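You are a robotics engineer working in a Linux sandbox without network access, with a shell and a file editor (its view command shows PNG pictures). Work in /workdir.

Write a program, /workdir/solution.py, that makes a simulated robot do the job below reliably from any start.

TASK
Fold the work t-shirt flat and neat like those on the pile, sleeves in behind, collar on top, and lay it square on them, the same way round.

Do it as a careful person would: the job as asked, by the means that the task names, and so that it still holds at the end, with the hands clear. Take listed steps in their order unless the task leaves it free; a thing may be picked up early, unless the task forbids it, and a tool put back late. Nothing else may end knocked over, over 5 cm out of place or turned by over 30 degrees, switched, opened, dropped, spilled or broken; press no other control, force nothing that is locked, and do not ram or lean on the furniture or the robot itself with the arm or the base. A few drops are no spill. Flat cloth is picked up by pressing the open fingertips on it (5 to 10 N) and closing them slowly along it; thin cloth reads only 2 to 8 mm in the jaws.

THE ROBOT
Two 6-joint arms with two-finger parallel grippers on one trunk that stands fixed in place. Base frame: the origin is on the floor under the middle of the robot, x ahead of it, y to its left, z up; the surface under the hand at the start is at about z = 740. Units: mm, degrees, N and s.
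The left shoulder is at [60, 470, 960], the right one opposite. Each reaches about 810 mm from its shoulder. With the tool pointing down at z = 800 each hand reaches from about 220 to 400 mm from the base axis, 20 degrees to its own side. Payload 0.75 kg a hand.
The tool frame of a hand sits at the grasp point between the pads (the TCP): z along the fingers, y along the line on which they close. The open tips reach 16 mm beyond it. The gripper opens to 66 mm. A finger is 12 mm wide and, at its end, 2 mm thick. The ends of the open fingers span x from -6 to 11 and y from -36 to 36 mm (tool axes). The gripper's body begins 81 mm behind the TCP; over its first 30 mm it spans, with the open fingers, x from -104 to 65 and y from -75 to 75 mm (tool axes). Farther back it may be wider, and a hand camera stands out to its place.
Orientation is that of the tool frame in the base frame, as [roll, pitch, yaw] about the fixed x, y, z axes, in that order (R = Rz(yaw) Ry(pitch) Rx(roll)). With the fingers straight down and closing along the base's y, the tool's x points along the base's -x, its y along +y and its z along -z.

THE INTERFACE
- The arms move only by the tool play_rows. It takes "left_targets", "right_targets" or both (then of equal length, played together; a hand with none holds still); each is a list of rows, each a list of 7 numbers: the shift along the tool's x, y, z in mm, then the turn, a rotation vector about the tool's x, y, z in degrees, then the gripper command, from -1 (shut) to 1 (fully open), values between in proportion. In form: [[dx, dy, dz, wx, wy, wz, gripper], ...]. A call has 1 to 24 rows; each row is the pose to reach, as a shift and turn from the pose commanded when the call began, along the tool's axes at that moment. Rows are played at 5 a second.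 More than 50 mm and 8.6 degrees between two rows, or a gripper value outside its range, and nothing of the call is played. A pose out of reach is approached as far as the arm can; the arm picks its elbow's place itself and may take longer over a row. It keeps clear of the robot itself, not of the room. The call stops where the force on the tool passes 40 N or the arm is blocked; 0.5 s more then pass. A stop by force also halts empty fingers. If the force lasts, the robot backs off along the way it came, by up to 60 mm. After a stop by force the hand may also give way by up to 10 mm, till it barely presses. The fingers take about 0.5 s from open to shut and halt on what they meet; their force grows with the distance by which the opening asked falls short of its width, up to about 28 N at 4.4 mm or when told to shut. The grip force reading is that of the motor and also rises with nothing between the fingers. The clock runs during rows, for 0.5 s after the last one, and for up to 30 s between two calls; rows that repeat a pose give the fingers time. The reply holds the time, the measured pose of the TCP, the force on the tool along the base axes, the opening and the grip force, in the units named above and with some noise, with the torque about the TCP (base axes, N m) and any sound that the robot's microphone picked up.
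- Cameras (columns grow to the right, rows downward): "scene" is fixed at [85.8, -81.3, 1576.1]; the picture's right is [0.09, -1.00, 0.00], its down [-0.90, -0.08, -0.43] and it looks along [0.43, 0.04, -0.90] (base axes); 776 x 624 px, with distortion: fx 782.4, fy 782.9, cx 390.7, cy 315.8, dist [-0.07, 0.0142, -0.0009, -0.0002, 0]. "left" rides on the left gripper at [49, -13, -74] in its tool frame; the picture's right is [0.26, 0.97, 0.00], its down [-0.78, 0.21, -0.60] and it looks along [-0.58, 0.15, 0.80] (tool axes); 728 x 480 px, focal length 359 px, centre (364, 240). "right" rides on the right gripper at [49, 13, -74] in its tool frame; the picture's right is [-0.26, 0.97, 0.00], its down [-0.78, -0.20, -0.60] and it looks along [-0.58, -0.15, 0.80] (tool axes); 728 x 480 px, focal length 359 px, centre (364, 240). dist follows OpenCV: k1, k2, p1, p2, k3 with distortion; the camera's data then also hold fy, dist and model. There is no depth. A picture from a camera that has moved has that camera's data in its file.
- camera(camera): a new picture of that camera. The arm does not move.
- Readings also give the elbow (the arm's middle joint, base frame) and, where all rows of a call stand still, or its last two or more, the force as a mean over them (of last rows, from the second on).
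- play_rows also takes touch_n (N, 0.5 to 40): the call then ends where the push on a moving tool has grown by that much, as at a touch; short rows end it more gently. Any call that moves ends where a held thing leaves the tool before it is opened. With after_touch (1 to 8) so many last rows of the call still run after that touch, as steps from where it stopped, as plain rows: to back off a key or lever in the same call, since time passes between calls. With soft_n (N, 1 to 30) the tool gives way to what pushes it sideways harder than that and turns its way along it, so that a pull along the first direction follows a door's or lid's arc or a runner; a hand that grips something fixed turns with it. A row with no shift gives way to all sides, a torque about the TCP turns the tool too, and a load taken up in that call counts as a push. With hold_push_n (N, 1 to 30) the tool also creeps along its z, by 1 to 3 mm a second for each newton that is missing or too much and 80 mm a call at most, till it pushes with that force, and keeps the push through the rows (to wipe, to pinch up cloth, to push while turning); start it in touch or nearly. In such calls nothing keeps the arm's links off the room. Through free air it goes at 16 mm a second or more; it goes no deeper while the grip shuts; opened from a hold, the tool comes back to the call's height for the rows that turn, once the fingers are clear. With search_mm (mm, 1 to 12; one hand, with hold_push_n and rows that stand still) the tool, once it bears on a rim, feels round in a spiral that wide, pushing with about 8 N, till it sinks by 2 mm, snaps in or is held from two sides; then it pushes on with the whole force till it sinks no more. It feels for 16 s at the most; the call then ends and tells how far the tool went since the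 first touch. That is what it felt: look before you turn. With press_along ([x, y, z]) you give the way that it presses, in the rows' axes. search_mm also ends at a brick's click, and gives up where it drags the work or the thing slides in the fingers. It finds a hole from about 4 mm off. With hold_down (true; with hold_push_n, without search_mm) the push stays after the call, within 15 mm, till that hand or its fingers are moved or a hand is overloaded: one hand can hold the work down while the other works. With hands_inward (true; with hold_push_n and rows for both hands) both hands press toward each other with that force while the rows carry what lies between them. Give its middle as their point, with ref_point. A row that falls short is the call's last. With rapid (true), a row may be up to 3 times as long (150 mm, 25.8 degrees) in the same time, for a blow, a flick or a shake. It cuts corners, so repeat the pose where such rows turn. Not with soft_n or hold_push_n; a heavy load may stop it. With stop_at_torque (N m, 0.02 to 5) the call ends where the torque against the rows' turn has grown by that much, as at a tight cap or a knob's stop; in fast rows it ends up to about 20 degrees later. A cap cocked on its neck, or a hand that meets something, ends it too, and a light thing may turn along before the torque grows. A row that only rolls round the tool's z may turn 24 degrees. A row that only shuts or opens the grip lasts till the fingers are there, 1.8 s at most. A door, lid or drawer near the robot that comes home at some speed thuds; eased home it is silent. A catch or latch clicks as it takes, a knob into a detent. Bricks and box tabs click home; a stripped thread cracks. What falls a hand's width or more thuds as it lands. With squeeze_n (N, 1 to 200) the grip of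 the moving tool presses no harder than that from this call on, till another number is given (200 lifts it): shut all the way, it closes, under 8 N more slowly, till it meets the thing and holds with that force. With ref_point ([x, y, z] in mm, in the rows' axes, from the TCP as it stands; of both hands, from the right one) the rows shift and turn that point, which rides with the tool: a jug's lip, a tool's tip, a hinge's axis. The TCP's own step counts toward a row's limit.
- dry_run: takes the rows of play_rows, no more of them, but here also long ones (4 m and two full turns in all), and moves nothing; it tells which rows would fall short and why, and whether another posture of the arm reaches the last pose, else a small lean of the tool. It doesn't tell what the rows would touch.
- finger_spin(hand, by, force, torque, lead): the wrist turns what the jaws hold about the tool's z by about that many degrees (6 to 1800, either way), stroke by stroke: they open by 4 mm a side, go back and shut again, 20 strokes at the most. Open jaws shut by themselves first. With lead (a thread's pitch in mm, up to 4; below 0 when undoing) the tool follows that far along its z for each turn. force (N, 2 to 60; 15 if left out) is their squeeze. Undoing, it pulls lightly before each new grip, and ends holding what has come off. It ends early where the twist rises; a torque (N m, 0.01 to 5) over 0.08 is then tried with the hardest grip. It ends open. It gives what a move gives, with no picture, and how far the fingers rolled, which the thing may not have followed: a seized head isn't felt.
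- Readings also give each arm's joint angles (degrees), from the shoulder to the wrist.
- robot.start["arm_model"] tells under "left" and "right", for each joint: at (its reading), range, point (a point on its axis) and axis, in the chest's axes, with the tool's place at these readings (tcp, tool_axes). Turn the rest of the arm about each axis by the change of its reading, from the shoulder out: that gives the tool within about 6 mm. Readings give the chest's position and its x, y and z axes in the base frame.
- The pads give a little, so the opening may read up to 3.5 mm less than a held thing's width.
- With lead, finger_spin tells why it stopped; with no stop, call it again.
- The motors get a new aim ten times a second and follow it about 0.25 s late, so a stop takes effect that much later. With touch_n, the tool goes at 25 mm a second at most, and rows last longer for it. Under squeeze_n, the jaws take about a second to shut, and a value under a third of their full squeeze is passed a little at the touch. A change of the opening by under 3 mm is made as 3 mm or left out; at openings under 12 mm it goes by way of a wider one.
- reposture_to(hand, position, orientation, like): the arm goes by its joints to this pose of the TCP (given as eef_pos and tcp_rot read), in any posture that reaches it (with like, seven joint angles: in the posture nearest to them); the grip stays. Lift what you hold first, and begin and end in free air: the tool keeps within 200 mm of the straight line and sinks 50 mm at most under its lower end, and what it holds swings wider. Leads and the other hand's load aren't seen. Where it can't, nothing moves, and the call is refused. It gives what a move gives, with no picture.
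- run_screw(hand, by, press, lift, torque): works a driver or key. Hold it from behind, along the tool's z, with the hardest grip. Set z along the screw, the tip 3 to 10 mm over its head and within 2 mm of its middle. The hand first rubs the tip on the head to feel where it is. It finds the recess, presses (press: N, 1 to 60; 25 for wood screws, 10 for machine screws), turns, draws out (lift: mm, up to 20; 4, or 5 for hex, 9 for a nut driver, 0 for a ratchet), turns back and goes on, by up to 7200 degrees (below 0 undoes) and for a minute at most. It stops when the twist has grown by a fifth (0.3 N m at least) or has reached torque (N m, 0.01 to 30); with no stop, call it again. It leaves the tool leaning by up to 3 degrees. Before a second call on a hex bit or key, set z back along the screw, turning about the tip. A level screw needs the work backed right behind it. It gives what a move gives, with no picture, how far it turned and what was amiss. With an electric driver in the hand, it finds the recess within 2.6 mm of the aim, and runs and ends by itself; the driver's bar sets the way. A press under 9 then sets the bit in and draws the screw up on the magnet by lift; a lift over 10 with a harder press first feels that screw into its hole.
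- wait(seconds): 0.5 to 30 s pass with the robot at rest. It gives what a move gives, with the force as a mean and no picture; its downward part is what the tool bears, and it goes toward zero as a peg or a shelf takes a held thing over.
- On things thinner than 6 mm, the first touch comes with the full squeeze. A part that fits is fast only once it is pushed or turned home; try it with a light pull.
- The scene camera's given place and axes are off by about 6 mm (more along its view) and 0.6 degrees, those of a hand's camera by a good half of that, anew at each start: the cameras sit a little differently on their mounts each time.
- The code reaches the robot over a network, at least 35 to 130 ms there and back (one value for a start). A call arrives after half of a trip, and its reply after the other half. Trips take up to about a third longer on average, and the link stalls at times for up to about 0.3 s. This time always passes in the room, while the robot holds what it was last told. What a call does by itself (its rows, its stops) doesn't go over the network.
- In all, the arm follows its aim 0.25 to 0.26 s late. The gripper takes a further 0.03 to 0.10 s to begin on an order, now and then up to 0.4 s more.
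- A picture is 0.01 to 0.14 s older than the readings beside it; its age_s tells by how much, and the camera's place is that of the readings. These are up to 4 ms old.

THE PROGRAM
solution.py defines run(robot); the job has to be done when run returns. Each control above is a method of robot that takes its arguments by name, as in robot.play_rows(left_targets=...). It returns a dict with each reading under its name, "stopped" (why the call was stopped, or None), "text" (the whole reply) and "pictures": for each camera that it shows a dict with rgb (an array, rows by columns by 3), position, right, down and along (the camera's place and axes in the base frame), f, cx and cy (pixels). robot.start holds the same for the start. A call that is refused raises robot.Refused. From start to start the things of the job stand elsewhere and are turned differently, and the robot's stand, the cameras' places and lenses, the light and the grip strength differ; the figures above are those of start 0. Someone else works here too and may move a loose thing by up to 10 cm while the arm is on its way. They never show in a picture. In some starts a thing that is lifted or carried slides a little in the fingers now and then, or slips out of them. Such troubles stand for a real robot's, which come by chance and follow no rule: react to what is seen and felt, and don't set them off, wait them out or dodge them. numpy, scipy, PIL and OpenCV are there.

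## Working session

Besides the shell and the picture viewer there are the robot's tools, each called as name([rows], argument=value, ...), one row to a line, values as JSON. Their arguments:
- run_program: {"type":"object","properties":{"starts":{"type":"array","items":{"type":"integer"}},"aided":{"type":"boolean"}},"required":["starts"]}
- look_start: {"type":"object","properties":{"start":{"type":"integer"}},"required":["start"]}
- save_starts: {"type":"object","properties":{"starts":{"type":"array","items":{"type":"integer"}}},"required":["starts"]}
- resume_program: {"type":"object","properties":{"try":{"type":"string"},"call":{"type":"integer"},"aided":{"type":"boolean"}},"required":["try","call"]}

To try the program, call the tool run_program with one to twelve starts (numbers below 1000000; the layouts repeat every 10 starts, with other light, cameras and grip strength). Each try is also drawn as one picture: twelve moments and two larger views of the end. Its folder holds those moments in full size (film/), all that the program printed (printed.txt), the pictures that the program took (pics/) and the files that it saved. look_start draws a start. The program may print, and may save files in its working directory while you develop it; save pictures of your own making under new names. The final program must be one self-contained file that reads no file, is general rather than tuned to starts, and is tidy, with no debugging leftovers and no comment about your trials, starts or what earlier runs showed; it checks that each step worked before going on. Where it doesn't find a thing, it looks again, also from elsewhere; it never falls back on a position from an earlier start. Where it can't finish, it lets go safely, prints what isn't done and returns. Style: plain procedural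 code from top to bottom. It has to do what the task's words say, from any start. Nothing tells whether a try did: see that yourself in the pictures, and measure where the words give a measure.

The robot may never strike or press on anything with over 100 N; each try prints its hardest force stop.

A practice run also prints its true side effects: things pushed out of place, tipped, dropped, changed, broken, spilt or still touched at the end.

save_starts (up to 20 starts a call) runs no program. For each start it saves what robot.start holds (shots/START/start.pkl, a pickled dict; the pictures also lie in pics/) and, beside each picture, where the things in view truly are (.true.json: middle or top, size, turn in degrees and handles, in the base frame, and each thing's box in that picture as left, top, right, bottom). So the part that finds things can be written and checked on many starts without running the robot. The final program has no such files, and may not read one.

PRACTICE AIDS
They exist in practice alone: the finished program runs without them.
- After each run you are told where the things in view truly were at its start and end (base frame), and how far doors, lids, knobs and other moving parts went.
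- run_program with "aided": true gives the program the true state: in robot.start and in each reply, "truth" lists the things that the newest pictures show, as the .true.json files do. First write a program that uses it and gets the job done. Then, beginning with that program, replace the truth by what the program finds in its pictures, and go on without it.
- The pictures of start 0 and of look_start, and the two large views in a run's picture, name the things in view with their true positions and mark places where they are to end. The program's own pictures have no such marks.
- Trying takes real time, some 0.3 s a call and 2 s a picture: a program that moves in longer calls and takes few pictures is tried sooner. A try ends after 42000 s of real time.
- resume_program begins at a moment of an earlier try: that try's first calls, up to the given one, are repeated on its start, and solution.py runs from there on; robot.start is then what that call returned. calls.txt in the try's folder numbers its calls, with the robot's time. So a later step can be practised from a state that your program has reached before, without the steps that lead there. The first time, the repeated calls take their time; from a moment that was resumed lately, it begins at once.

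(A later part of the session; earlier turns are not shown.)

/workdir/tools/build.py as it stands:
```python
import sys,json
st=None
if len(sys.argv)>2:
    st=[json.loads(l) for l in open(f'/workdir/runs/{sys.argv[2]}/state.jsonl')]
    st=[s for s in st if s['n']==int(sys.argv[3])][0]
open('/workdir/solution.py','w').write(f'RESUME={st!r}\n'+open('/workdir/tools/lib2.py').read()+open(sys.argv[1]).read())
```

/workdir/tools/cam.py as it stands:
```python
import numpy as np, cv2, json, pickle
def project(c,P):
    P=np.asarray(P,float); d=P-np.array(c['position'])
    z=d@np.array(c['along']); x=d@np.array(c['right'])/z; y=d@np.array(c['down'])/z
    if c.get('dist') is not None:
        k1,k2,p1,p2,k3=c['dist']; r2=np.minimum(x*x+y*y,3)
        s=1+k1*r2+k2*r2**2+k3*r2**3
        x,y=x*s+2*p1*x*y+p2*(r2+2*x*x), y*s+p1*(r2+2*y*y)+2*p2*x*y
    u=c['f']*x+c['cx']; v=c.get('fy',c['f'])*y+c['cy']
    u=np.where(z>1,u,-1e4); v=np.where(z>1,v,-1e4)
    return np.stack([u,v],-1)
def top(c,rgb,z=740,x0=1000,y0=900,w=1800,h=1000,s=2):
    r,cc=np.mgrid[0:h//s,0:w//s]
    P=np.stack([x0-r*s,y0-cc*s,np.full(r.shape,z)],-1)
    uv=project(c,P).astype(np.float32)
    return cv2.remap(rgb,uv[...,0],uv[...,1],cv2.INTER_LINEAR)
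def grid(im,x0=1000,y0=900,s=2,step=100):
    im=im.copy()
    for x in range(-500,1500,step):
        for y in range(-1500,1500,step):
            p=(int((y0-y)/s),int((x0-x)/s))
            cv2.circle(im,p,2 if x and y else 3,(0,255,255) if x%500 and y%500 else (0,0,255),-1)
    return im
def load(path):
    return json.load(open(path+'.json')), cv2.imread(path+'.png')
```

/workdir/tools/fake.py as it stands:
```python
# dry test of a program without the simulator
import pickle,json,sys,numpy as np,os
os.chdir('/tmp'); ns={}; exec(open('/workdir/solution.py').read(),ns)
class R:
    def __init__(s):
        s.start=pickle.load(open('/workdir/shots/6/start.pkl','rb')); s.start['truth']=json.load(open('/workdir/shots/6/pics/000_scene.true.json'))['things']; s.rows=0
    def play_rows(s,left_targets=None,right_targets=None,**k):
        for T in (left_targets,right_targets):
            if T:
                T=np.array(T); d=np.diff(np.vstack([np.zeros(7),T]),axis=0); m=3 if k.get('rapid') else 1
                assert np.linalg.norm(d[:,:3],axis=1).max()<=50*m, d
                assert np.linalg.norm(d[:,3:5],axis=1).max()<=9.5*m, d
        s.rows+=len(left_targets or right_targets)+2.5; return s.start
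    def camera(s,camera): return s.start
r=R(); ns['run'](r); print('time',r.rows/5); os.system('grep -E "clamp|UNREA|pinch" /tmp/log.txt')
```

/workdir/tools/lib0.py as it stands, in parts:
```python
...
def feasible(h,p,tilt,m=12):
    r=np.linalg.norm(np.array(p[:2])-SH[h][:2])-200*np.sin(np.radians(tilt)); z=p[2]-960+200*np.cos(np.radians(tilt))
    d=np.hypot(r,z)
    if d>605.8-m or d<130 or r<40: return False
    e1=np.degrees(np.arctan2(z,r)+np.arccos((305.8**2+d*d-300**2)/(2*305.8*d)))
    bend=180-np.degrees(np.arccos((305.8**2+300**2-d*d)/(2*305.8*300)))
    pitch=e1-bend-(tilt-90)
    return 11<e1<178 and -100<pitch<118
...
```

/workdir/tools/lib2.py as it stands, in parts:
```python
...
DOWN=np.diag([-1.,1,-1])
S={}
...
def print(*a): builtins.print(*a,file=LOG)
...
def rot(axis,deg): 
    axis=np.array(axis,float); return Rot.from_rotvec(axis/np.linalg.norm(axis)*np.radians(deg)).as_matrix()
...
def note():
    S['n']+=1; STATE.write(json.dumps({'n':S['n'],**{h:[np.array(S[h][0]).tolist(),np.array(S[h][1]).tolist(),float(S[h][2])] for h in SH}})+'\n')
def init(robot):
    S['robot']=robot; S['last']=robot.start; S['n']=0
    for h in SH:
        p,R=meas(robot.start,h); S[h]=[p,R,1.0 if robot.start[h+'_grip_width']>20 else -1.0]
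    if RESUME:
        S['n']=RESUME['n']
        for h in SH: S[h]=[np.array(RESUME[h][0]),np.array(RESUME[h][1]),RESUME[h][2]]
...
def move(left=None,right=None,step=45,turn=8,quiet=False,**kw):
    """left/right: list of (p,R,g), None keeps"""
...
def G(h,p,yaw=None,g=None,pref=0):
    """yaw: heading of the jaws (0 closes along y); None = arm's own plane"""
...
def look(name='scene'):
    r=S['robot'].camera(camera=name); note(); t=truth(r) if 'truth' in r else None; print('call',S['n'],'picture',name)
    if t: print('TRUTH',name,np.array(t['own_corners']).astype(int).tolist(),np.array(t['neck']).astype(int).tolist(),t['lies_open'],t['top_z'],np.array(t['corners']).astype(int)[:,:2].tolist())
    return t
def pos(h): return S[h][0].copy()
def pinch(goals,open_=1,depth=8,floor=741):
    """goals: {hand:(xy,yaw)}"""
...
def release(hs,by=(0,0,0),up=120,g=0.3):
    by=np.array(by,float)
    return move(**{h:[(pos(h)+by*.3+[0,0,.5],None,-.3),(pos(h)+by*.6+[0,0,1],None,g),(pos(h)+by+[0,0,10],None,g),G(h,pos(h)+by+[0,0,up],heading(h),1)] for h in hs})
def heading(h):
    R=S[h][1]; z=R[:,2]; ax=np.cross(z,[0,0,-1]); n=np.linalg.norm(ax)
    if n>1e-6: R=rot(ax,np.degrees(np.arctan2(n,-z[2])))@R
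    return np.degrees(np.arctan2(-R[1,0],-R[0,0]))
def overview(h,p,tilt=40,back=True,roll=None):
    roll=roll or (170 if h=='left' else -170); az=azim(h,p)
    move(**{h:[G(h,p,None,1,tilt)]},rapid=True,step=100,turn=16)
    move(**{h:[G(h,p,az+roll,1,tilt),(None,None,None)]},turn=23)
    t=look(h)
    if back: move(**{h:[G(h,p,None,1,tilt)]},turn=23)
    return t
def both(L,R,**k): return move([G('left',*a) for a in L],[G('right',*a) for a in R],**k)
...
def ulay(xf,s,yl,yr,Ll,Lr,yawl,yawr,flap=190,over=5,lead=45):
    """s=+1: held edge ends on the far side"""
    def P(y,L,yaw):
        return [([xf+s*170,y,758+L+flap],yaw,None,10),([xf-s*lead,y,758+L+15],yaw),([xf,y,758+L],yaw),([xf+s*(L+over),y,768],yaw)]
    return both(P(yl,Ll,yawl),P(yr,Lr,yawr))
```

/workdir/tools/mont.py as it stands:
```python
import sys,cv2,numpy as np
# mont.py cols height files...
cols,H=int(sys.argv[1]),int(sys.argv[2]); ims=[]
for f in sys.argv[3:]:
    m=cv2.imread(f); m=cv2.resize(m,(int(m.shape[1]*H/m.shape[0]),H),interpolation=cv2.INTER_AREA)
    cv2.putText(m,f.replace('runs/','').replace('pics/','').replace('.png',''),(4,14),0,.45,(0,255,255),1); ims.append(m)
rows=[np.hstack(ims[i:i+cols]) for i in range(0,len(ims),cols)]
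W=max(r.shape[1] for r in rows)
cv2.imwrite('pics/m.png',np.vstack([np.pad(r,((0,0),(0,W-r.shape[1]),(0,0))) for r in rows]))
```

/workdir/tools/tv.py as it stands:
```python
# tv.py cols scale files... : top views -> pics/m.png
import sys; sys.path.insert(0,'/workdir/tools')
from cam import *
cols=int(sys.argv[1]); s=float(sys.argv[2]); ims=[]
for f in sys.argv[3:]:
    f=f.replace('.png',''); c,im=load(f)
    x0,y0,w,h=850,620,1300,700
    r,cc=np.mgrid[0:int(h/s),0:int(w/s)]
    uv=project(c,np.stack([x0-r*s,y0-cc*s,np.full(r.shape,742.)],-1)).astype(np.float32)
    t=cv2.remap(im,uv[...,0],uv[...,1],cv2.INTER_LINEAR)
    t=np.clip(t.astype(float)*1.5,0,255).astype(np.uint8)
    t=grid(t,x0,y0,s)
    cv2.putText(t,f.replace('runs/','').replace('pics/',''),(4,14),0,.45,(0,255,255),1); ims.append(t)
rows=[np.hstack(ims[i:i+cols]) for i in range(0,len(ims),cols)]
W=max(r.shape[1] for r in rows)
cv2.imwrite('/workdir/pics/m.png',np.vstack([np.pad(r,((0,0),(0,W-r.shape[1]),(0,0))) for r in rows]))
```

View /workdir/pics/m.png

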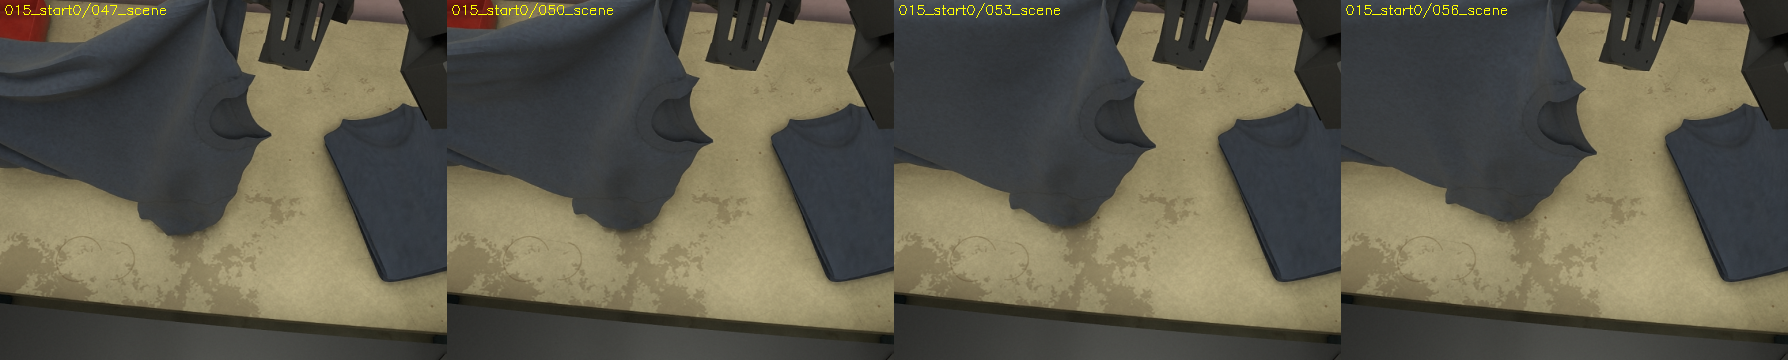

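```bash
cd /workdir
cat > exp.py <<'E'
def run(robot):
    init(robot)
    ulay(250,1,555,-80,295,345,20,90)
    release(['left','right'])
    move(None,[G('right',[350,-450,1000])])
    overview('left',[380,260,1320])
    move([G('left',[300,560,1100])]); look()
E
python3 tools/build.py exp.py 015_start0 40; python3 tools/fake.py
```

```text
time 17.9
```

resume_program(try="015_start0", call=40, aided=true)

```text
start 0: the program ran to its end; ended at 124 s after 9 calls; force stops 0; side effects: none; picture: runs/016_start0/film.png
truly, at the start (base frame, mm): work t-shirt middle [479.0, -78.0, 782.0], its own corners (two of the hem, then the upper outer ends) [[448.0, -24.0, 742.0], [388.0, -80.0, 741.0], [519.0, -139.0, 741.0], [373.0, 32.0, 741.0]], the middle of its top edge [506.0, -73.0, 748.0], 13% lying open; folded work shirt middle [501.0, -427.0, 769.0], turned -69.0 degrees
truly, at the end (base frame, mm): work t-shirt middle [399.0, 172.0, 747.0], its own corners (two of the hem, then the upper outer ends) [[485.0, 524.0, 742.0], [351.0, 482.0, 742.0], [385.0, 60.0, 746.0], [469.0, -22.0, 741.0]], the middle of its top edge [419.0, -84.0, 742.0], 60% lying open; folded work shirt middle [501.0, -427.0, 769.0], turned -69.0 degrees; folded work shirt middle [505.0, -438.0, 749.0], turned -71.0 degrees
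```

```bash
cd /workdir; cut -c1-180 runs/016_start0/log.txt | head -2; tail -2 runs/016_start0/log.txt;  python3 tools/tv.py 1 1.3 $(ls runs/016_start0/pics/*.png | tail -2)
```

```text
#41 t109.8 l cmd [550. 555. 768.] err [-3.6 -8.  -7.3] rot [-1.9  0.7 -0.2] F [-6.7, -2.0, 1.3] w 2.1 23.9 j [-10, 44, 0, 81, 2, 56, 9] 
#41 t109.8 r cmd [600. -80. 768.] err [-9.3  7.5  1.2] rot [0.1 1.  0.3] F [-8.5, -5.6, 0.8] w 2.2 21.1 j [37, 66, 0, 37, 0, 55, -54] 
call 49 picture scene
TRUTH scene [[485, 524, 742], [351, 482, 742], [385, 60, 746], [469, -22, 741]] [419, -84, 742] 0.6 791.0 [[597, -76], [561, 542], [268, 523], [254, -80]]
```

View /workdir/pics/m.png

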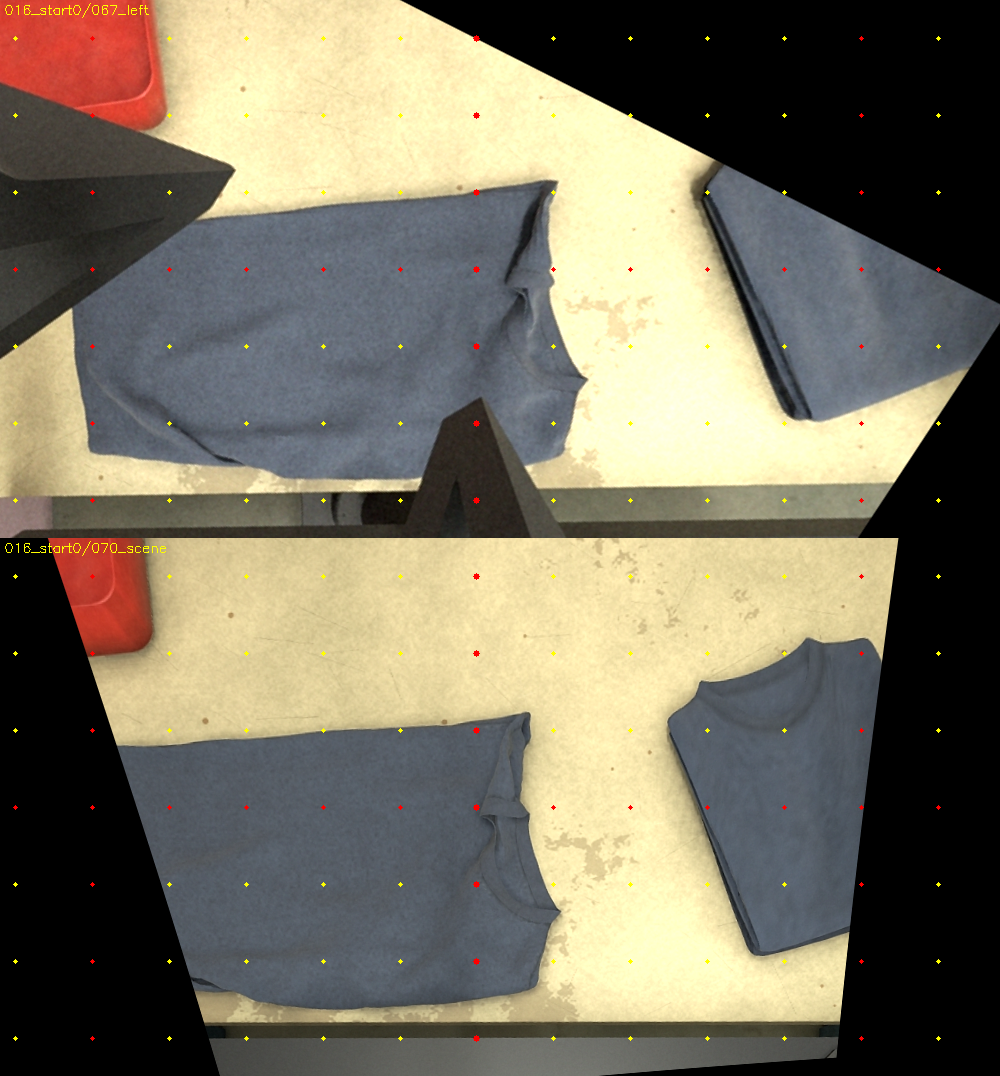

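```bash
cd /workdir
cat > exp.py <<'E'
def run(robot):
    init(robot)
    ulay(540,-1,460,-70,280,265,-90,90)
    release(['left','right'])
    both([([300,560,1100],)],[([350,-450,1000],)]); look()
E
python3 tools/build.py exp.py 009_start0 21; python3 tools/fake.py
```

```text
time 9.9
```

resume_program(try="009_start0", call=21, aided=true)

```text
start 0: the program ran to its end; ended at 79 s after 4 calls; force stops 0; side effects: none; picture: runs/017_start0/film.png
truly, at the start (base frame, mm): work t-shirt middle [479.0, -78.0, 782.0], its own corners (two of the hem, then the upper outer ends) [[448.0, -24.0, 742.0], [388.0, -80.0, 741.0], [519.0, -139.0, 741.0], [373.0, 32.0, 741.0]], the middle of its top edge [506.0, -73.0, 748.0], 13% lying open; folded work shirt middle [501.0, -427.0, 769.0], turned -69.0 degrees
truly, at the end (base frame, mm): work t-shirt middle [371.0, 204.0, 748.0], its own corners (two of the hem, then the upper outer ends) [[557.0, 429.0, 759.0], [280.0, 472.0, 756.0], [441.0, 51.0, 746.0], [389.0, 70.0, 741.0]], the middle of its top edge [350.0, -93.0, 742.0], 47% lying open; folded work shirt middle [501.0, -427.0, 769.0], turned -69.0 degrees; folded work shirt middle [505.0, -438.0, 749.0], turned -71.0 degrees
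```

```bash
cd /workdir; cut -c1-180 runs/017_start0/log.txt | head -2; tail -2 runs/017_start0/log.txt;  python3 tools/tv.py 1 1 $(ls runs/017_start0/pics/*.png | tail -1)
```

```text
#22 t73.1 l cmd [255. 460. 768.] err [10.3 -8.5  2.4] rot [-1.6 -1.6  0.1] F [2.8, -3.4, 7.5] w 4.9 27.8 j [4, 7, 0, 153, 4, 19, -90] 
#22 t73.1 r cmd [270. -70. 768.] err [1.3 8.2 9. ] rot [ 1.3 -0.9  0.8] F [1.4, 4.1, 1.2] w 3.5 21.5 j [63, 36, 0, 94, 0, 49, -28] 
call 25 picture scene
TRUTH scene [[557, 429, 759], [280, 472, 756], [441, 51, 746], [389, 70, 741]] [350, -93, 742] 0.47 783.0 [[557, 429], [246, 484], [249, -77], [501, -73]]
```

View /workdir/pics/m.png

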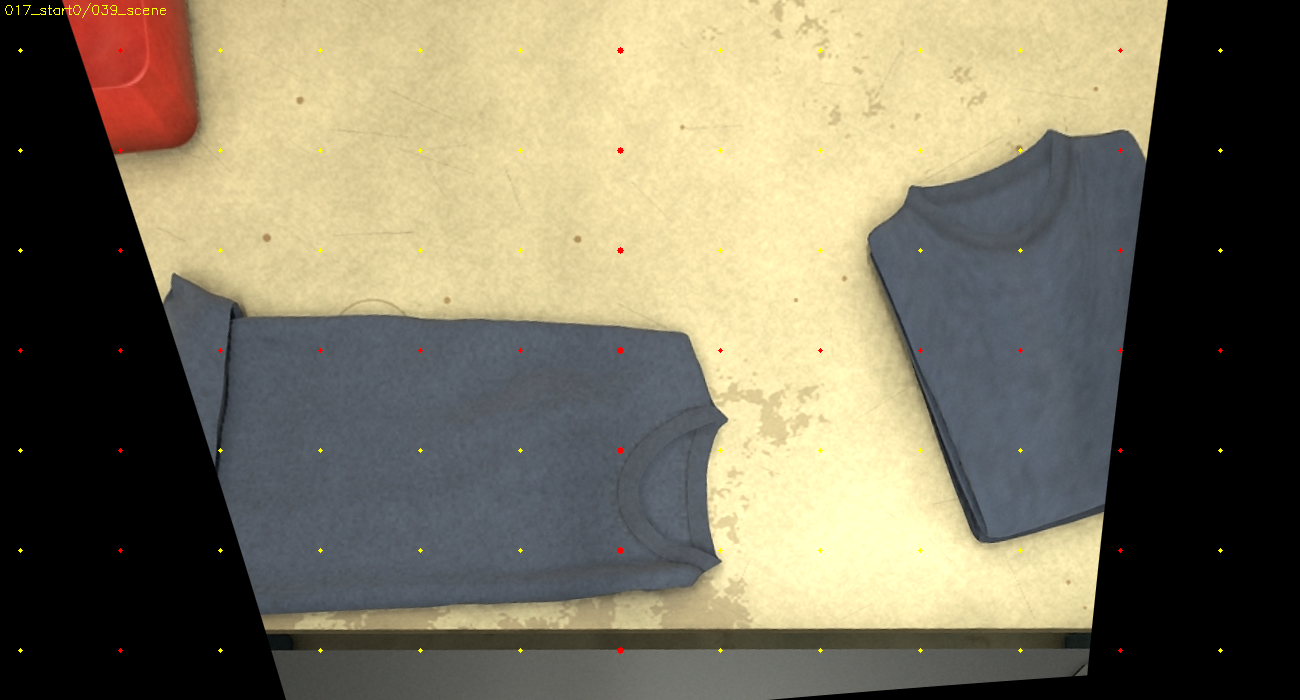

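```bash
cd /workdir; cat > exp.py <<'E'
def run(robot):
    init(robot)
    pinch({'left':((490,-62),-20),'right':((278,-68),0)},open_=.3)
    b=pos('left'); a=pos('right'); yw=heading('left')
    L=[(b+[0,20,120],yw)]; R=[(a+[0,20,120],0)]
    for th,c,z in ((15,(385,20),1000),(50,(400,30),1200),(90,(470,-20),1400)):
        e=np.array([np.cos(np.radians(th)),np.sin(np.radians(th))])*108
        L.append(([c[0]+e[0],c[1]+e[1],z],yw*(1-th/90)+th*.9)); R.append(([c[0]-e[0],c[1]-e[1],z],th))
    both(L,R); look()
    ulay(260,1,70,-146,310,310,80,90,flap=200,lead=40)
    look()
    release(['left','right'])
    both([([300,560,1100],)],[([350,-450,1000],)]); look()
E
python3 tools/build.py exp.py 017_start0 25; python3 tools/fake.py
```

```text
pinch left [490 -62] yaw -20 lean 39
pinch right [278 -68] yaw 0 lean 0
time 22.0
```

resume_program(try="017_start0", call=25, aided=true)

```text
start 0: the program crashed; ended at 84 s after 1 calls; force stops 0; side effects: none; picture: runs/018_start0/film.png
truly, at the start (base frame, mm): work t-shirt middle [479.0, -78.0, 782.0], its own corners (two of the hem, then the upper outer ends) [[448.0, -24.0, 742.0], [388.0, -80.0, 741.0], [519.0, -139.0, 741.0], [373.0, 32.0, 741.0]], the middle of its top edge [506.0, -73.0, 748.0], 13% lying open; folded work shirt middle [501.0, -427.0, 769.0], turned -69.0 degrees
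truly, at the end (base frame, mm): work t-shirt middle [371.0, 204.0, 748.0], its own corners (two of the hem, then the upper outer ends) [[557.0, 429.0, 759.0], [280.0, 472.0, 756.0], [441.0, 51.0, 746.0], [389.0, 70.0, 741.0]], the middle of its top edge [350.0, -93.0, 742.0], 47% lying open; folded work shirt middle [501.0, -427.0, 769.0], turned -69.0 degrees; folded work shirt middle [505.0, -438.0, 749.0], turned -71.0 degrees
Traceback (most recent call last):
  File "solution.py", line 160, in run
    pinch({'left':((490,-62),-20),'right':((278,-68),0)},open_=.3)
    ~~~~~^^^^^^^^^^^^^^^^^^^^^^^^^^^^^^^^^^^^^^^^^^^^^^^^^^^^^^^^^
  File "solution.py", line 125, in pinch
    return move(**way)
  File "solution.py", line 66, in move
    note(); print('STOP',r['stopped'],extra); raise Exception('stopped')
                                              ^^^^^^^^^^^^^^^^^^^^^^^^^^
Exception: stopped
```

```bash
cd /workdir; cut -c1-180 runs/018_start0/log.txt; python3 tools/mont.py 3 520 $(ls runs/018_start0/pics/*.png | tail -3)
```

```text
pinch left [490 -62] yaw -20 lean 39
pinch right [278 -68] yaw 0 lean 0
#26 t83.5 l cmd [481. -59. 745.] err [ 1.1 -1.2 96.5] rot [-3.6  8.1 -1.8] F [-0.4, 0.4, 1.3] w 42.6 0.1 j [55, 56, 0, 46, -18, 48, 44] 
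#26 t83.5 r cmd [278. -68. 749.] err [ 2.9  2.2 90.6] rot [ 0.5 -0.5  0.2] F [1.1, -0.2, 1.0] w 44.0 0.0 j [61, 30, 0, 91, 0, 59, 61] 
TEXT ['left hand out of reach, approached as far as the arm can: row 18 (row 18: the arm would meet the other arm; short by 7.0 mm and 2.0 degrees)']
STOP None ['left hand out of reach, approached as far as the arm can: row 18 (row 18: the arm would meet the other arm; short by 7.0 mm and 2.0 degrees)']
```

View /workdir/pics/m.png

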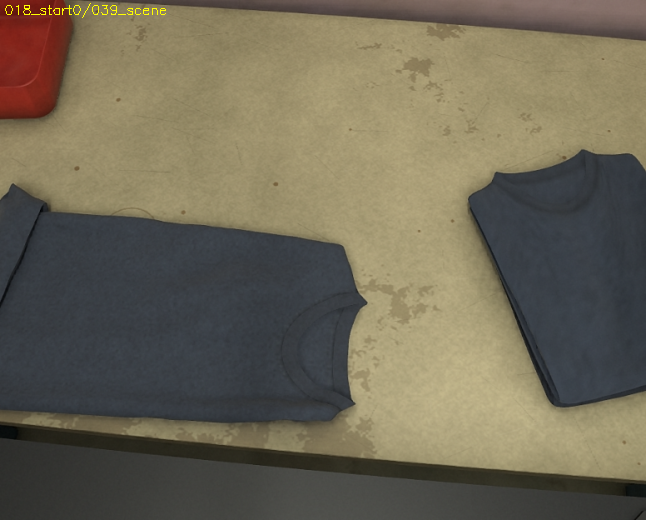

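```bash
cd /workdir; cat >> tools/lib2.py <<'E'
def dry(left=None,right=None):
    args={}
    for h,w in (('left',left),('right',right)):
        if w:
            p0,R0,_=S[h]
            args[h+'_targets']=[[*map(float,R0.T@(np.array(p)-p0)),*map(float,np.degrees(Rot.from_matrix(R0.T@R).as_rotvec())),.3] for p,R in w]
    r=S['robot'].dry_run(**args); note(); return r
def LP(xy,yaw,lean,z=741):
    R=rot([0,0,1],yaw)@rot([0,-1,0],lean)@DOWN; return np.array([xy[0],xy[1],z])-16*R[:,2],R
E
cat > exp.py <<'E'
def run(robot):
    init(robot); first=True
    for ly,ll in ((-20,39),(-40,36),(-55,36),(-70,36),(-90,42)):
        for ry,rl in ((0,0),(0,10),(30,0),(60,0),(60,20),(90,0),(90,20),(-40,0),(150,0)):
            a=LP((490,-62),ly,ll,733); b=LP((278,-68),ry,rl,733); t0=time.time()
            r=dry([(a[0]+[0,0,130],a[1]),a],[(b[0]+[0,0,130],b[1]),b])
            if first: print({k:v for k,v in r.items() if k!='pictures'}); first=False
            print(ly,ll,ry,rl,round(time.time()-t0,2),r['text'][:170].replace('\n',' | '))
E
python3 tools/build.py exp.py 017_start0 25
```

```text
(no output)
```

resume_program(try="017_start0", call=25)

```text
start 0: the program ran to its end; ended at 81 s after 45 calls; force stops 0; side effects: none; picture: runs/019_start0/film.png
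truly, at the start (base frame, mm): work t-shirt middle [479.0, -78.0, 782.0], its own corners (two of the hem, then the upper outer ends) [[448.0, -24.0, 742.0], [388.0, -80.0, 741.0], [519.0, -139.0, 741.0], [373.0, 32.0, 741.0]], the middle of its top edge [506.0, -73.0, 748.0], 13% lying open; folded work shirt middle [501.0, -427.0, 769.0], turned -69.0 degrees
truly, at the end (base frame, mm): work t-shirt middle [371.0, 204.0, 748.0], its own corners (two of the hem, then the upper outer ends) [[557.0, 429.0, 759.0], [280.0, 472.0, 756.0], [441.0, 51.0, 746.0], [389.0, 70.0, 741.0]], the middle of its top edge [350.0, -93.0, 742.0], 47% lying open; folded work shirt middle [501.0, -427.0, 769.0], turned -69.0 degrees; folded work shirt middle [505.0, -438.0, 749.0], turned -71.0 degrees
```

```bash
cd /workdir; head -1 runs/019_start0/log.txt | cut -c1-900;  tail -n +2 runs/019_start0/log.txt | cut -c1-150; tail -2 runs/019_start0/calls.txt
```

```text
{'stopped': None, 'text': 'left hand would fall short: row 1, 2 (row 1: the arm would meet the other arm; short by 23.0 mm and 2.0 degrees; another posture of the arm reaches the last pose)\nright hand would fall short: row 1, 2 (row 1: the arm would meet the other arm; short by 8.0 mm and 0.0 degrees; another posture of the arm reaches the last pose)', 'left hand would fall short': 'row 1, 2 (row 1: the arm would meet the other arm; short by 23.0 mm and 2.0 degrees; another posture of the arm reaches the last pose)', 'right hand would fall short': 'row 1, 2 (row 1: the arm would meet the other arm; short by 8.0 mm and 0.0 degrees; another posture of the arm reaches the last pose)'}
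-20 39 0 0 0.19 left hand would fall short: row 1, 2 (row 1: the arm would meet the other arm; short by 23.0 mm and 2.0 degrees; another posture of th
-20 39 0 10 0.13 every row is in reach
-20 39 30 0 0.18 left hand would fall short: row 1 (row 1: the arm would meet the other arm; short by 56.0 mm and 5.0 degrees; another posture of the 
-20 39 60 0 0.15 left hand would fall short: row 1, 2 (row 1: the arm would meet the other arm; short by 52.0 mm and 4.0 degrees; another posture of t
-20 39 60 20 0.11 every row is in reach
-20 39 90 0 0.13 left hand would fall short: row 1 (row 1: the arm would meet the other arm; short by 6.0 mm and 0.0 degrees; another posture of the a
-20 39 90 20 0.1 every row is in reach
-20 39 -40 0 0.1 every row is in reach
-20 39 150 0 0.11 every row is in reach
-40 36 0 0 0.11 every row is in reach
-40 36 0 10 0.1 every row is in reach
-40 36 30 0 0.11 every row is in reach
-40 36 60 0 0.11 every row is in reach
-40 36 60 20 0.1 every row is in reach
-40 36 90 0 0.11 every row is in reach
-40 36 90 20 0.11 every row is in reach
-40 36 -40 0 0.1 every row is in reach
-40 36 150 0 0.11 every row is in reach
-55 36 0 0 0.11 every row is in reach
-55 36 0 10 0.1 every row is in reach
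-55 36 30 0 0.11 every row is in reach
-55 36 60 0 0.12 every row is in reach
-55 36 60 20 0.11 every row is in reach
-55 36 90 0 0.1 every row is in reach
-55 36 90 20 0.11 every row is in reach
-55 36 -40 0 0.1 every row is in reach
-55 36 150 0 0.11 every row is in reach
-70 36 0 0 0.1 every row is in reach
-70 36 0 10 0.12 every row is in reach
-70 36 30 0 0.1 every row is in reach
-70 36 60 0 0.11 every row is in reach
-70 36 60 20 0.11 every row is in reach
-70 36 90 0 0.1 every row is in reach
-70 36 90 20 0.11 every row is in reach
-70 36 -40 0 0.11 every row is in reach
-70 36 150 0 0.11 every row is in reach
-90 42 0 0 0.11 every row is in reach
-90 42 0 10 0.11 every row is in reach
-90 42 30 0 0.11 every row is in reach
-90 42 60 0 0.11 every row is in reach
-90 42 60 20 0.11 every row is in reach
-90 42 90 0 0.11 every row is in reach
-90 42 90 20 0.11 every row is in reach
-90 42 -40 0 0.11 every row is in reach
-90 42 150 0 0.11 every row is in reach
69 81.1 s dry_run
70 81.2 s dry_run
```

```bash
cd /workdir
cat > exp.py <<'E'
def run(robot):
    init(robot)
    pinch({'left':((490,-62),-45),'right':((278,-68),0)},open_=.3)
    b=pos('left'); a=pos('right'); yw=heading('left')
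    L=[(b+[0,20,120],yw)]; R=[(a+[0,20,120],0)]
    for th,c,z in ((15,(385,20),1000),(50,(400,30),1200),(90,(470,-20),1400)):
        e=np.array([np.cos(np.radians(th)),np.sin(np.radians(th))])*108
        L.append(([c[0]+e[0],c[1]+e[1],z],yw+th)); R.append(([c[0]-e[0],c[1]-e[1],z],th))
    both(L,R); look()
    ulay(260,1,70,-146,310,310,45,90,flap=200,lead=40)
    look()
    release(['left','right'])
    both([([300,560,1100],)],[([350,-450,1000],)]); look()
E
python3 tools/build.py exp.py 017_start0 25; python3 tools/fake.py
```

```text
pinch left [490 -62] yaw -45 lean 30
pinch right [278 -68] yaw 0 lean 0
time 21.8
```

resume_program(try="017_start0", call=25, aided=true)

```text
start 0: the program ran to its end; ended at 112 s after 9 calls; force stops 0; side effects: none; picture: runs/020_start0/film.png
truly, at the start (base frame, mm): work t-shirt middle [479.0, -78.0, 782.0], its own corners (two of the hem, then the upper outer ends) [[448.0, -24.0, 742.0], [388.0, -80.0, 741.0], [519.0, -139.0, 741.0], [373.0, 32.0, 741.0]], the middle of its top edge [506.0, -73.0, 748.0], 13% lying open; folded work shirt middle [501.0, -427.0, 769.0], turned -69.0 degrees
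truly, at the end (base frame, mm): work t-shirt middle [414.0, -33.0, 761.0], its own corners (two of the hem, then the upper outer ends) [[506.0, 143.0, 742.0], [502.0, -104.0, 746.0], [297.0, -209.0, 771.0], [387.0, 14.0, 754.0]], the middle of its top edge [568.0, -57.0, 742.0], 29% lying open; folded work shirt middle [501.0, -427.0, 769.0], turned -69.0 degrees; folded work shirt middle [505.0, -438.0, 749.0], turned -71.0 degrees
```

```bash
cd /workdir; cut -c1-180 runs/020_start0/log.txt; python3 tools/mont.py 3 520 $(ls runs/020_start0/pics/*.png | tail -3)
```

```text
pinch left [490 -62] yaw -45 lean 30
pinch right [278 -68] yaw 0 lean 0
#26 t89.8 l cmd [484. -56. 747.] err [ 4.1 -7.6 17.1] rot [-1.5 -0.6 -0.1] F [-5.5, 6.0, 8.8] w 26.0 0.0 j [52, 65, 0, 44, -5, 40, 10] 
#26 t89.8 r cmd [278. -68. 749.] err [ 4.5  8.9 12. ] rot [ 1.4 -0.9  0.2] F [0.4, 0.5, 8.5] w 24.6 1.5 j [62, 39, 0, 92, 0, 48, 61] 
#27 t96.4 l cmd [484. -56. 747.] err [ 2.9 -8.8 16.8] rot [-1.6 -0.6 -0.2] F [0.2, -0.9, 6.3] w 3.5 23.1 j [52, 65, 0, 44, -5, 40, 10] 
#27 t96.4 r cmd [278. -68. 749.] err [ 4.7  9.2 11.3] rot [ 1.5 -1.   0.2] F [0.2, 2.4, 11.1] w 6.9 5.1 j [62, 39, 0, 92, 0, 47, 61] 
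#28 t101.3 l cmd [ 470.   88. 1400.] err [  6.9   0.8 -13. ] rot [ 0.9  1.3 -0.1] F [1.8, -0.6, -1.1] w 3.4 22.8 j [42, 14, 0, 38, 1, 48, 87] 
#28 t101.3 r cmd [ 470. -128. 1400.] err [-0.3 -2.5 -5.8] rot [-0.3  1.1 -0.1] F [-4.5, -3.1, -5.9] w 1.8 28.0 j [40, 12, 0, 35, 0, 58, -50] 
call 29 picture scene
TRUTH scene [[475, 83, 763], [475, -148, 759], [493, -118, 1097], [519, -8, 1201]] [526, -38, 1347] 0.1 1396.0 [[510, 83], [428, 101], [414, -134], [539, -149]]
#30 t106.6 l cmd [575.  70. 768.] err [-3.  -1.4 -1.3] rot [0.  0.9 0.3] F [-10.4, 8.0, 2.1] w 3.2 22.4 j [38, 66, 0, 36, 1, 60, 83] 
#30 t106.6 r cmd [ 575. -146.  768.] err [-2.9  5.5 -1.8] rot [-0.2  0.8 -0.1] F [-9.2, -4.9, 1.7] w 2.0 27.7 j [33, 69, 0, 30, 0, 78, -57] 
call 31 picture scene
TRUTH scene [[505, 143, 741], [501, -104, 744], [299, -208, 773], [388, 14, 755]] [570, -56, 742] 0.29 803.0 [[585, -152], [515, 140], [281, 122], [289, -208]]
#32 t108.6 l cmd [575.  70. 888.] err [ -3.5  -1.  -22.4] rot [0.9 2.  0.1] F [-0.9, 0.5, -2.8] w 65.9 0.1 j [38, 56, 0, 38, 0, 66, 83] 
#32 t108.6 r cmd [ 575. -146.  888.] err [ -1.8   4.3 -18.2] rot [-0.9  1.8 -0. ] F [-0.6, 0.8, -2.3] w 65.8 0.0 j [32, 59, 0, 30, 0, 85, -57] 
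#33 t111.9 l cmd [ 300.  560. 1100.] err [ -0.3  -2.3 -11.6] rot [-2.1  0.7  0.1] F [0.1, -0.3, -2.1] w 65.9 0.2 j [-22, -18, 0, 104, 2, 96, -1] 
#33 t111.9 r cmd [ 350. -450. 1000.] err [ 2.7  3.1 -0.9] rot [0.8 0.3 0.7] F [4.2, 0.6, -0.4] w 65.8 0.1 j [4, -11, 0, 114, 1, 77, -1] 
call 34 picture scene
TRUTH scene [[506, 143, 742], [502, -104, 746], [297, -209, 771], [387, 14, 754]] [568, -57, 742] 0.29 803.0 [[587, -147], [516, 140], [279, 122], [288, -209]]
```

View /workdir/pics/m.png

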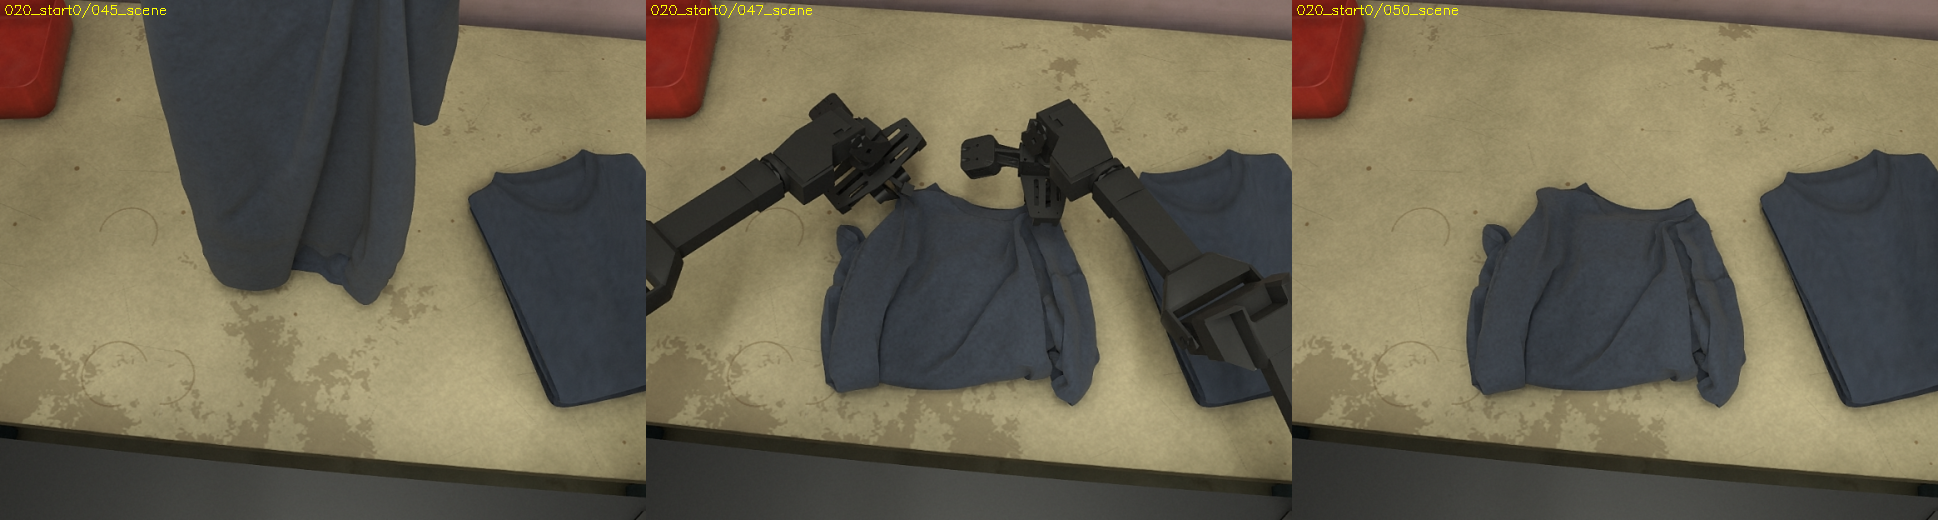

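```bash
cd /workdir; python3 - <<'E'
import cv2,numpy as np
a=cv2.imread('runs/020_start0/pics/050_scene.png')[190:510,190:760]; a=cv2.resize(a,None,fx=2.4,fy=2.4,interpolation=cv2.INTER_CUBIC)
cv2.imwrite('pics/m.png',np.clip(a*2.3,0,255).astype(np.uint8))
E
```

```text
(no output)
```

View /workdir/pics/m.png

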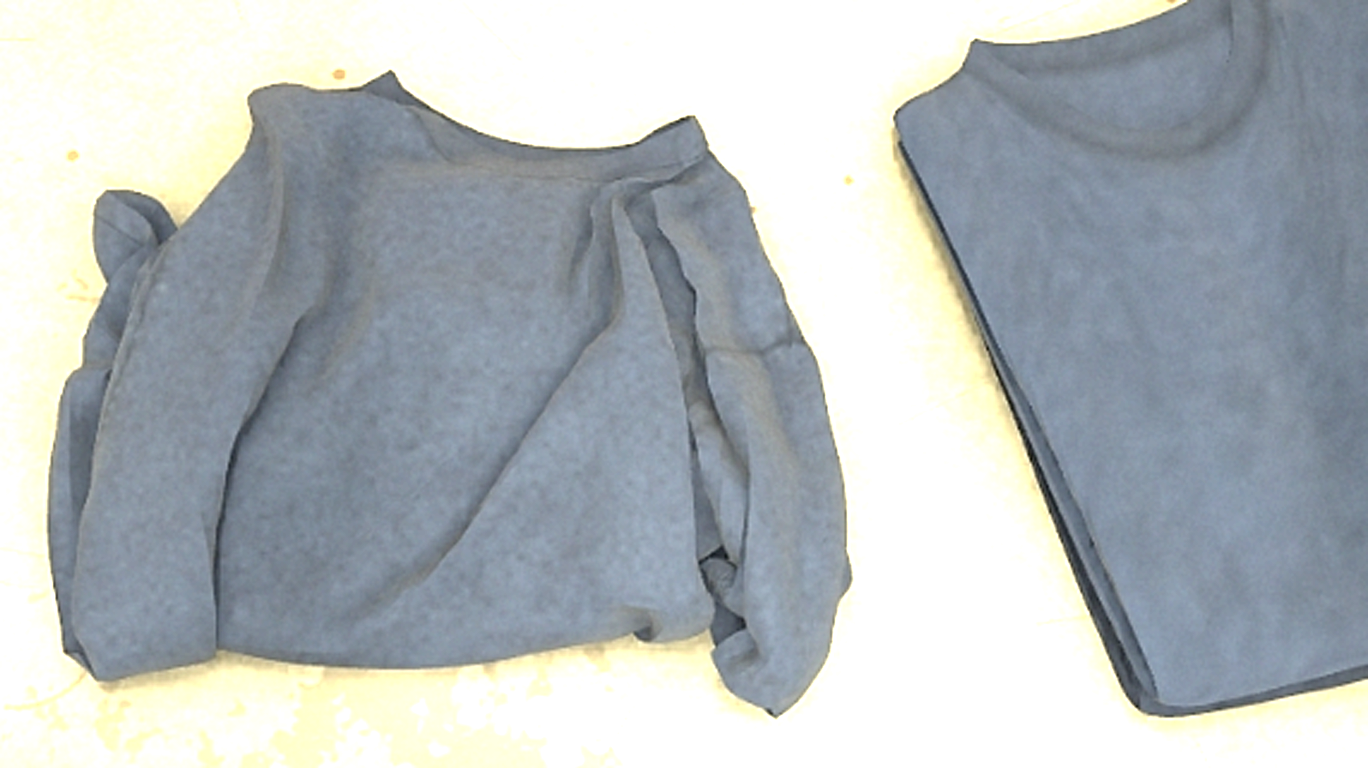

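```bash
cd /workdir; ls runs/020_start0/film; python3 - <<'E'
import cv2,numpy as np
a=cv2.imread('runs/020_start0/film.png'); print(a.shape)
cv2.imwrite('pics/m.png',np.clip(a*1.6,0,255).astype(np.uint8))
E
```

```text
00_67s.png
01_73s.png
02_79s.png
03_79s.png
04_79s.png
05_90s.png
06_96s.png
07_101s.png
08_107s.png
09_107s.png
10_112s.png
11_112s.png
(1000, 1280, 3)
```

View /workdir/pics/m.png

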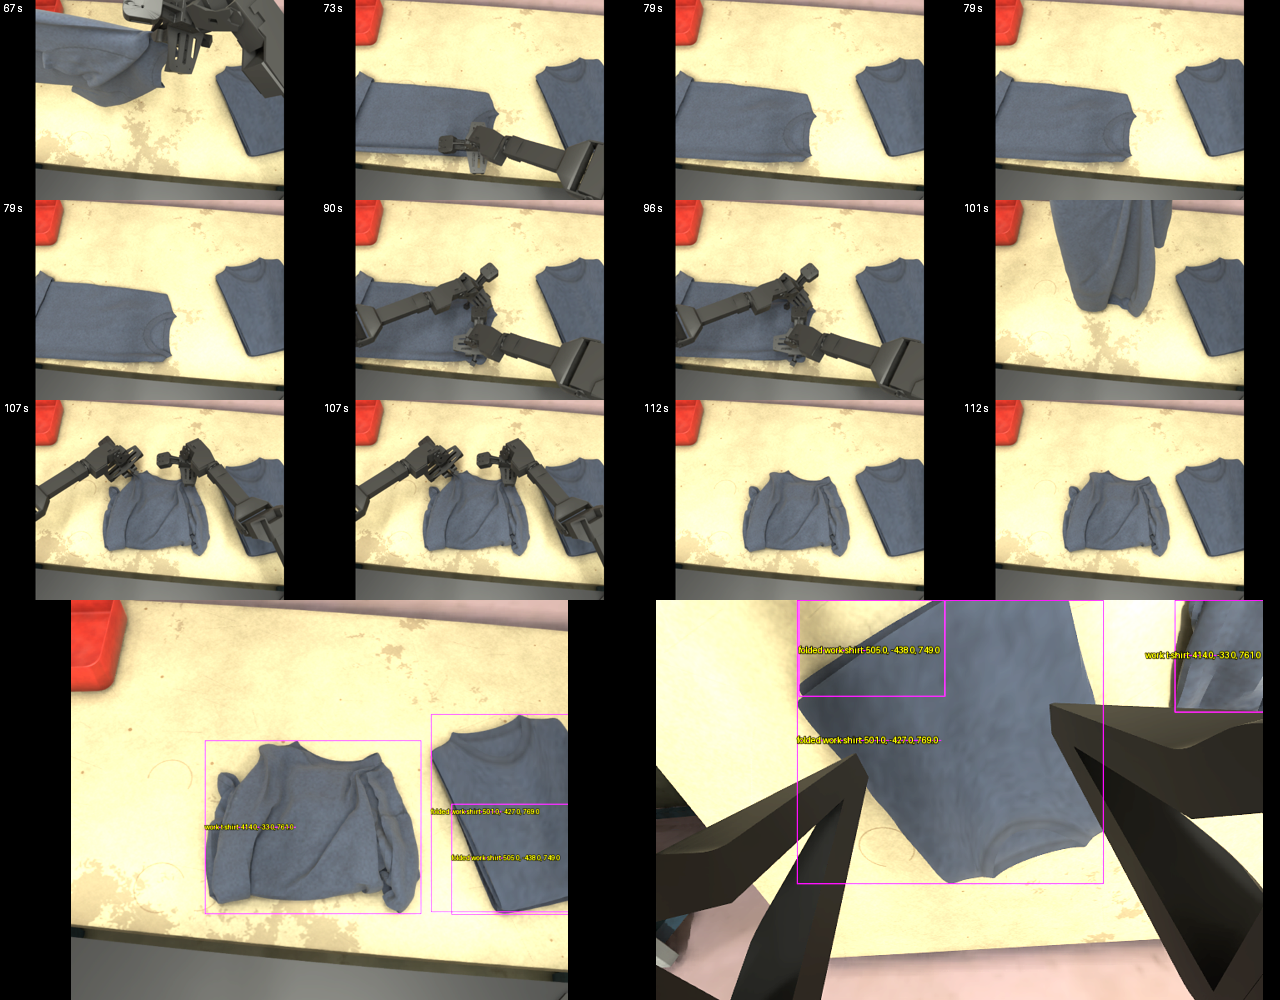

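```bash
cd /workdir
cat > /tmp/p.py <<'E'
import sys; sys.path.insert(0,'tools')
from cam import *
import glob
ims=[]
for f in ['007_start13/pics/017_scene','007_start5/pics/002_scene','017_start0/pics/039_scene','007_start9/pics/002_scene','006_start8/pics/002_scene','006_start16/pics/002_scene','006_start3/pics/002_scene','007_start1/pics/002_scene']:
    s=int(f.split('start')[1].split('/')[0])
    t=[t for t in json.load(open(f'shots/{s}/pics/000_scene.true.json'))['things'] if t['name'].startswith('folded')][0]
    c,im=load('runs/'+f); a=np.radians(t['yaw']+90); u=np.array([np.cos(a),np.sin(a)]); v=np.array([-u[1],u[0]])
    r,cc=np.mgrid[0:460,0:380]
    xy=np.array(t['centre'][:2])+(230-r)[...,None]*u+(190-cc)[...,None]*v
    uv=project(c,np.dstack([xy,np.full(r.shape,775.)])).astype(np.float32)
    o=np.clip(cv2.remap(im,uv[...,0],uv[...,1],1)*1.7,0,255).astype(np.uint8)
    cv2.rectangle(o,(190-143,230-186),(190+143,230+186),(0,0,255),1); cv2.putText(o,f[:12],(3,14),0,.5,(0,0,255)); ims.append(o)
cv2.imwrite('pics/m.png',np.vstack([np.hstack(ims[:4]),np.hstack(ims[4:])]))
E
python3 /tmp/p.py
```

```text
Traceback (most recent call last):
  File "/tmp/p.py", line 7, in <module>
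    t=[t for t in json.load(open(f'shots/{s}/pics/000_scene.true.json'))['things'] if t['name'].startswith('folded')][0]
      ~~~~~~~~~~~~~~~~~~~~~~~~~~~~~~~~~~~~~~~~~~~~~~~~~~~~~~~~~~~~~~~~~~~~~~~~~~~~~~~~~~~~~~~~~~~~~~~~~~~~~~~~~~~~~~~^^^
IndexError: list index out of range
```

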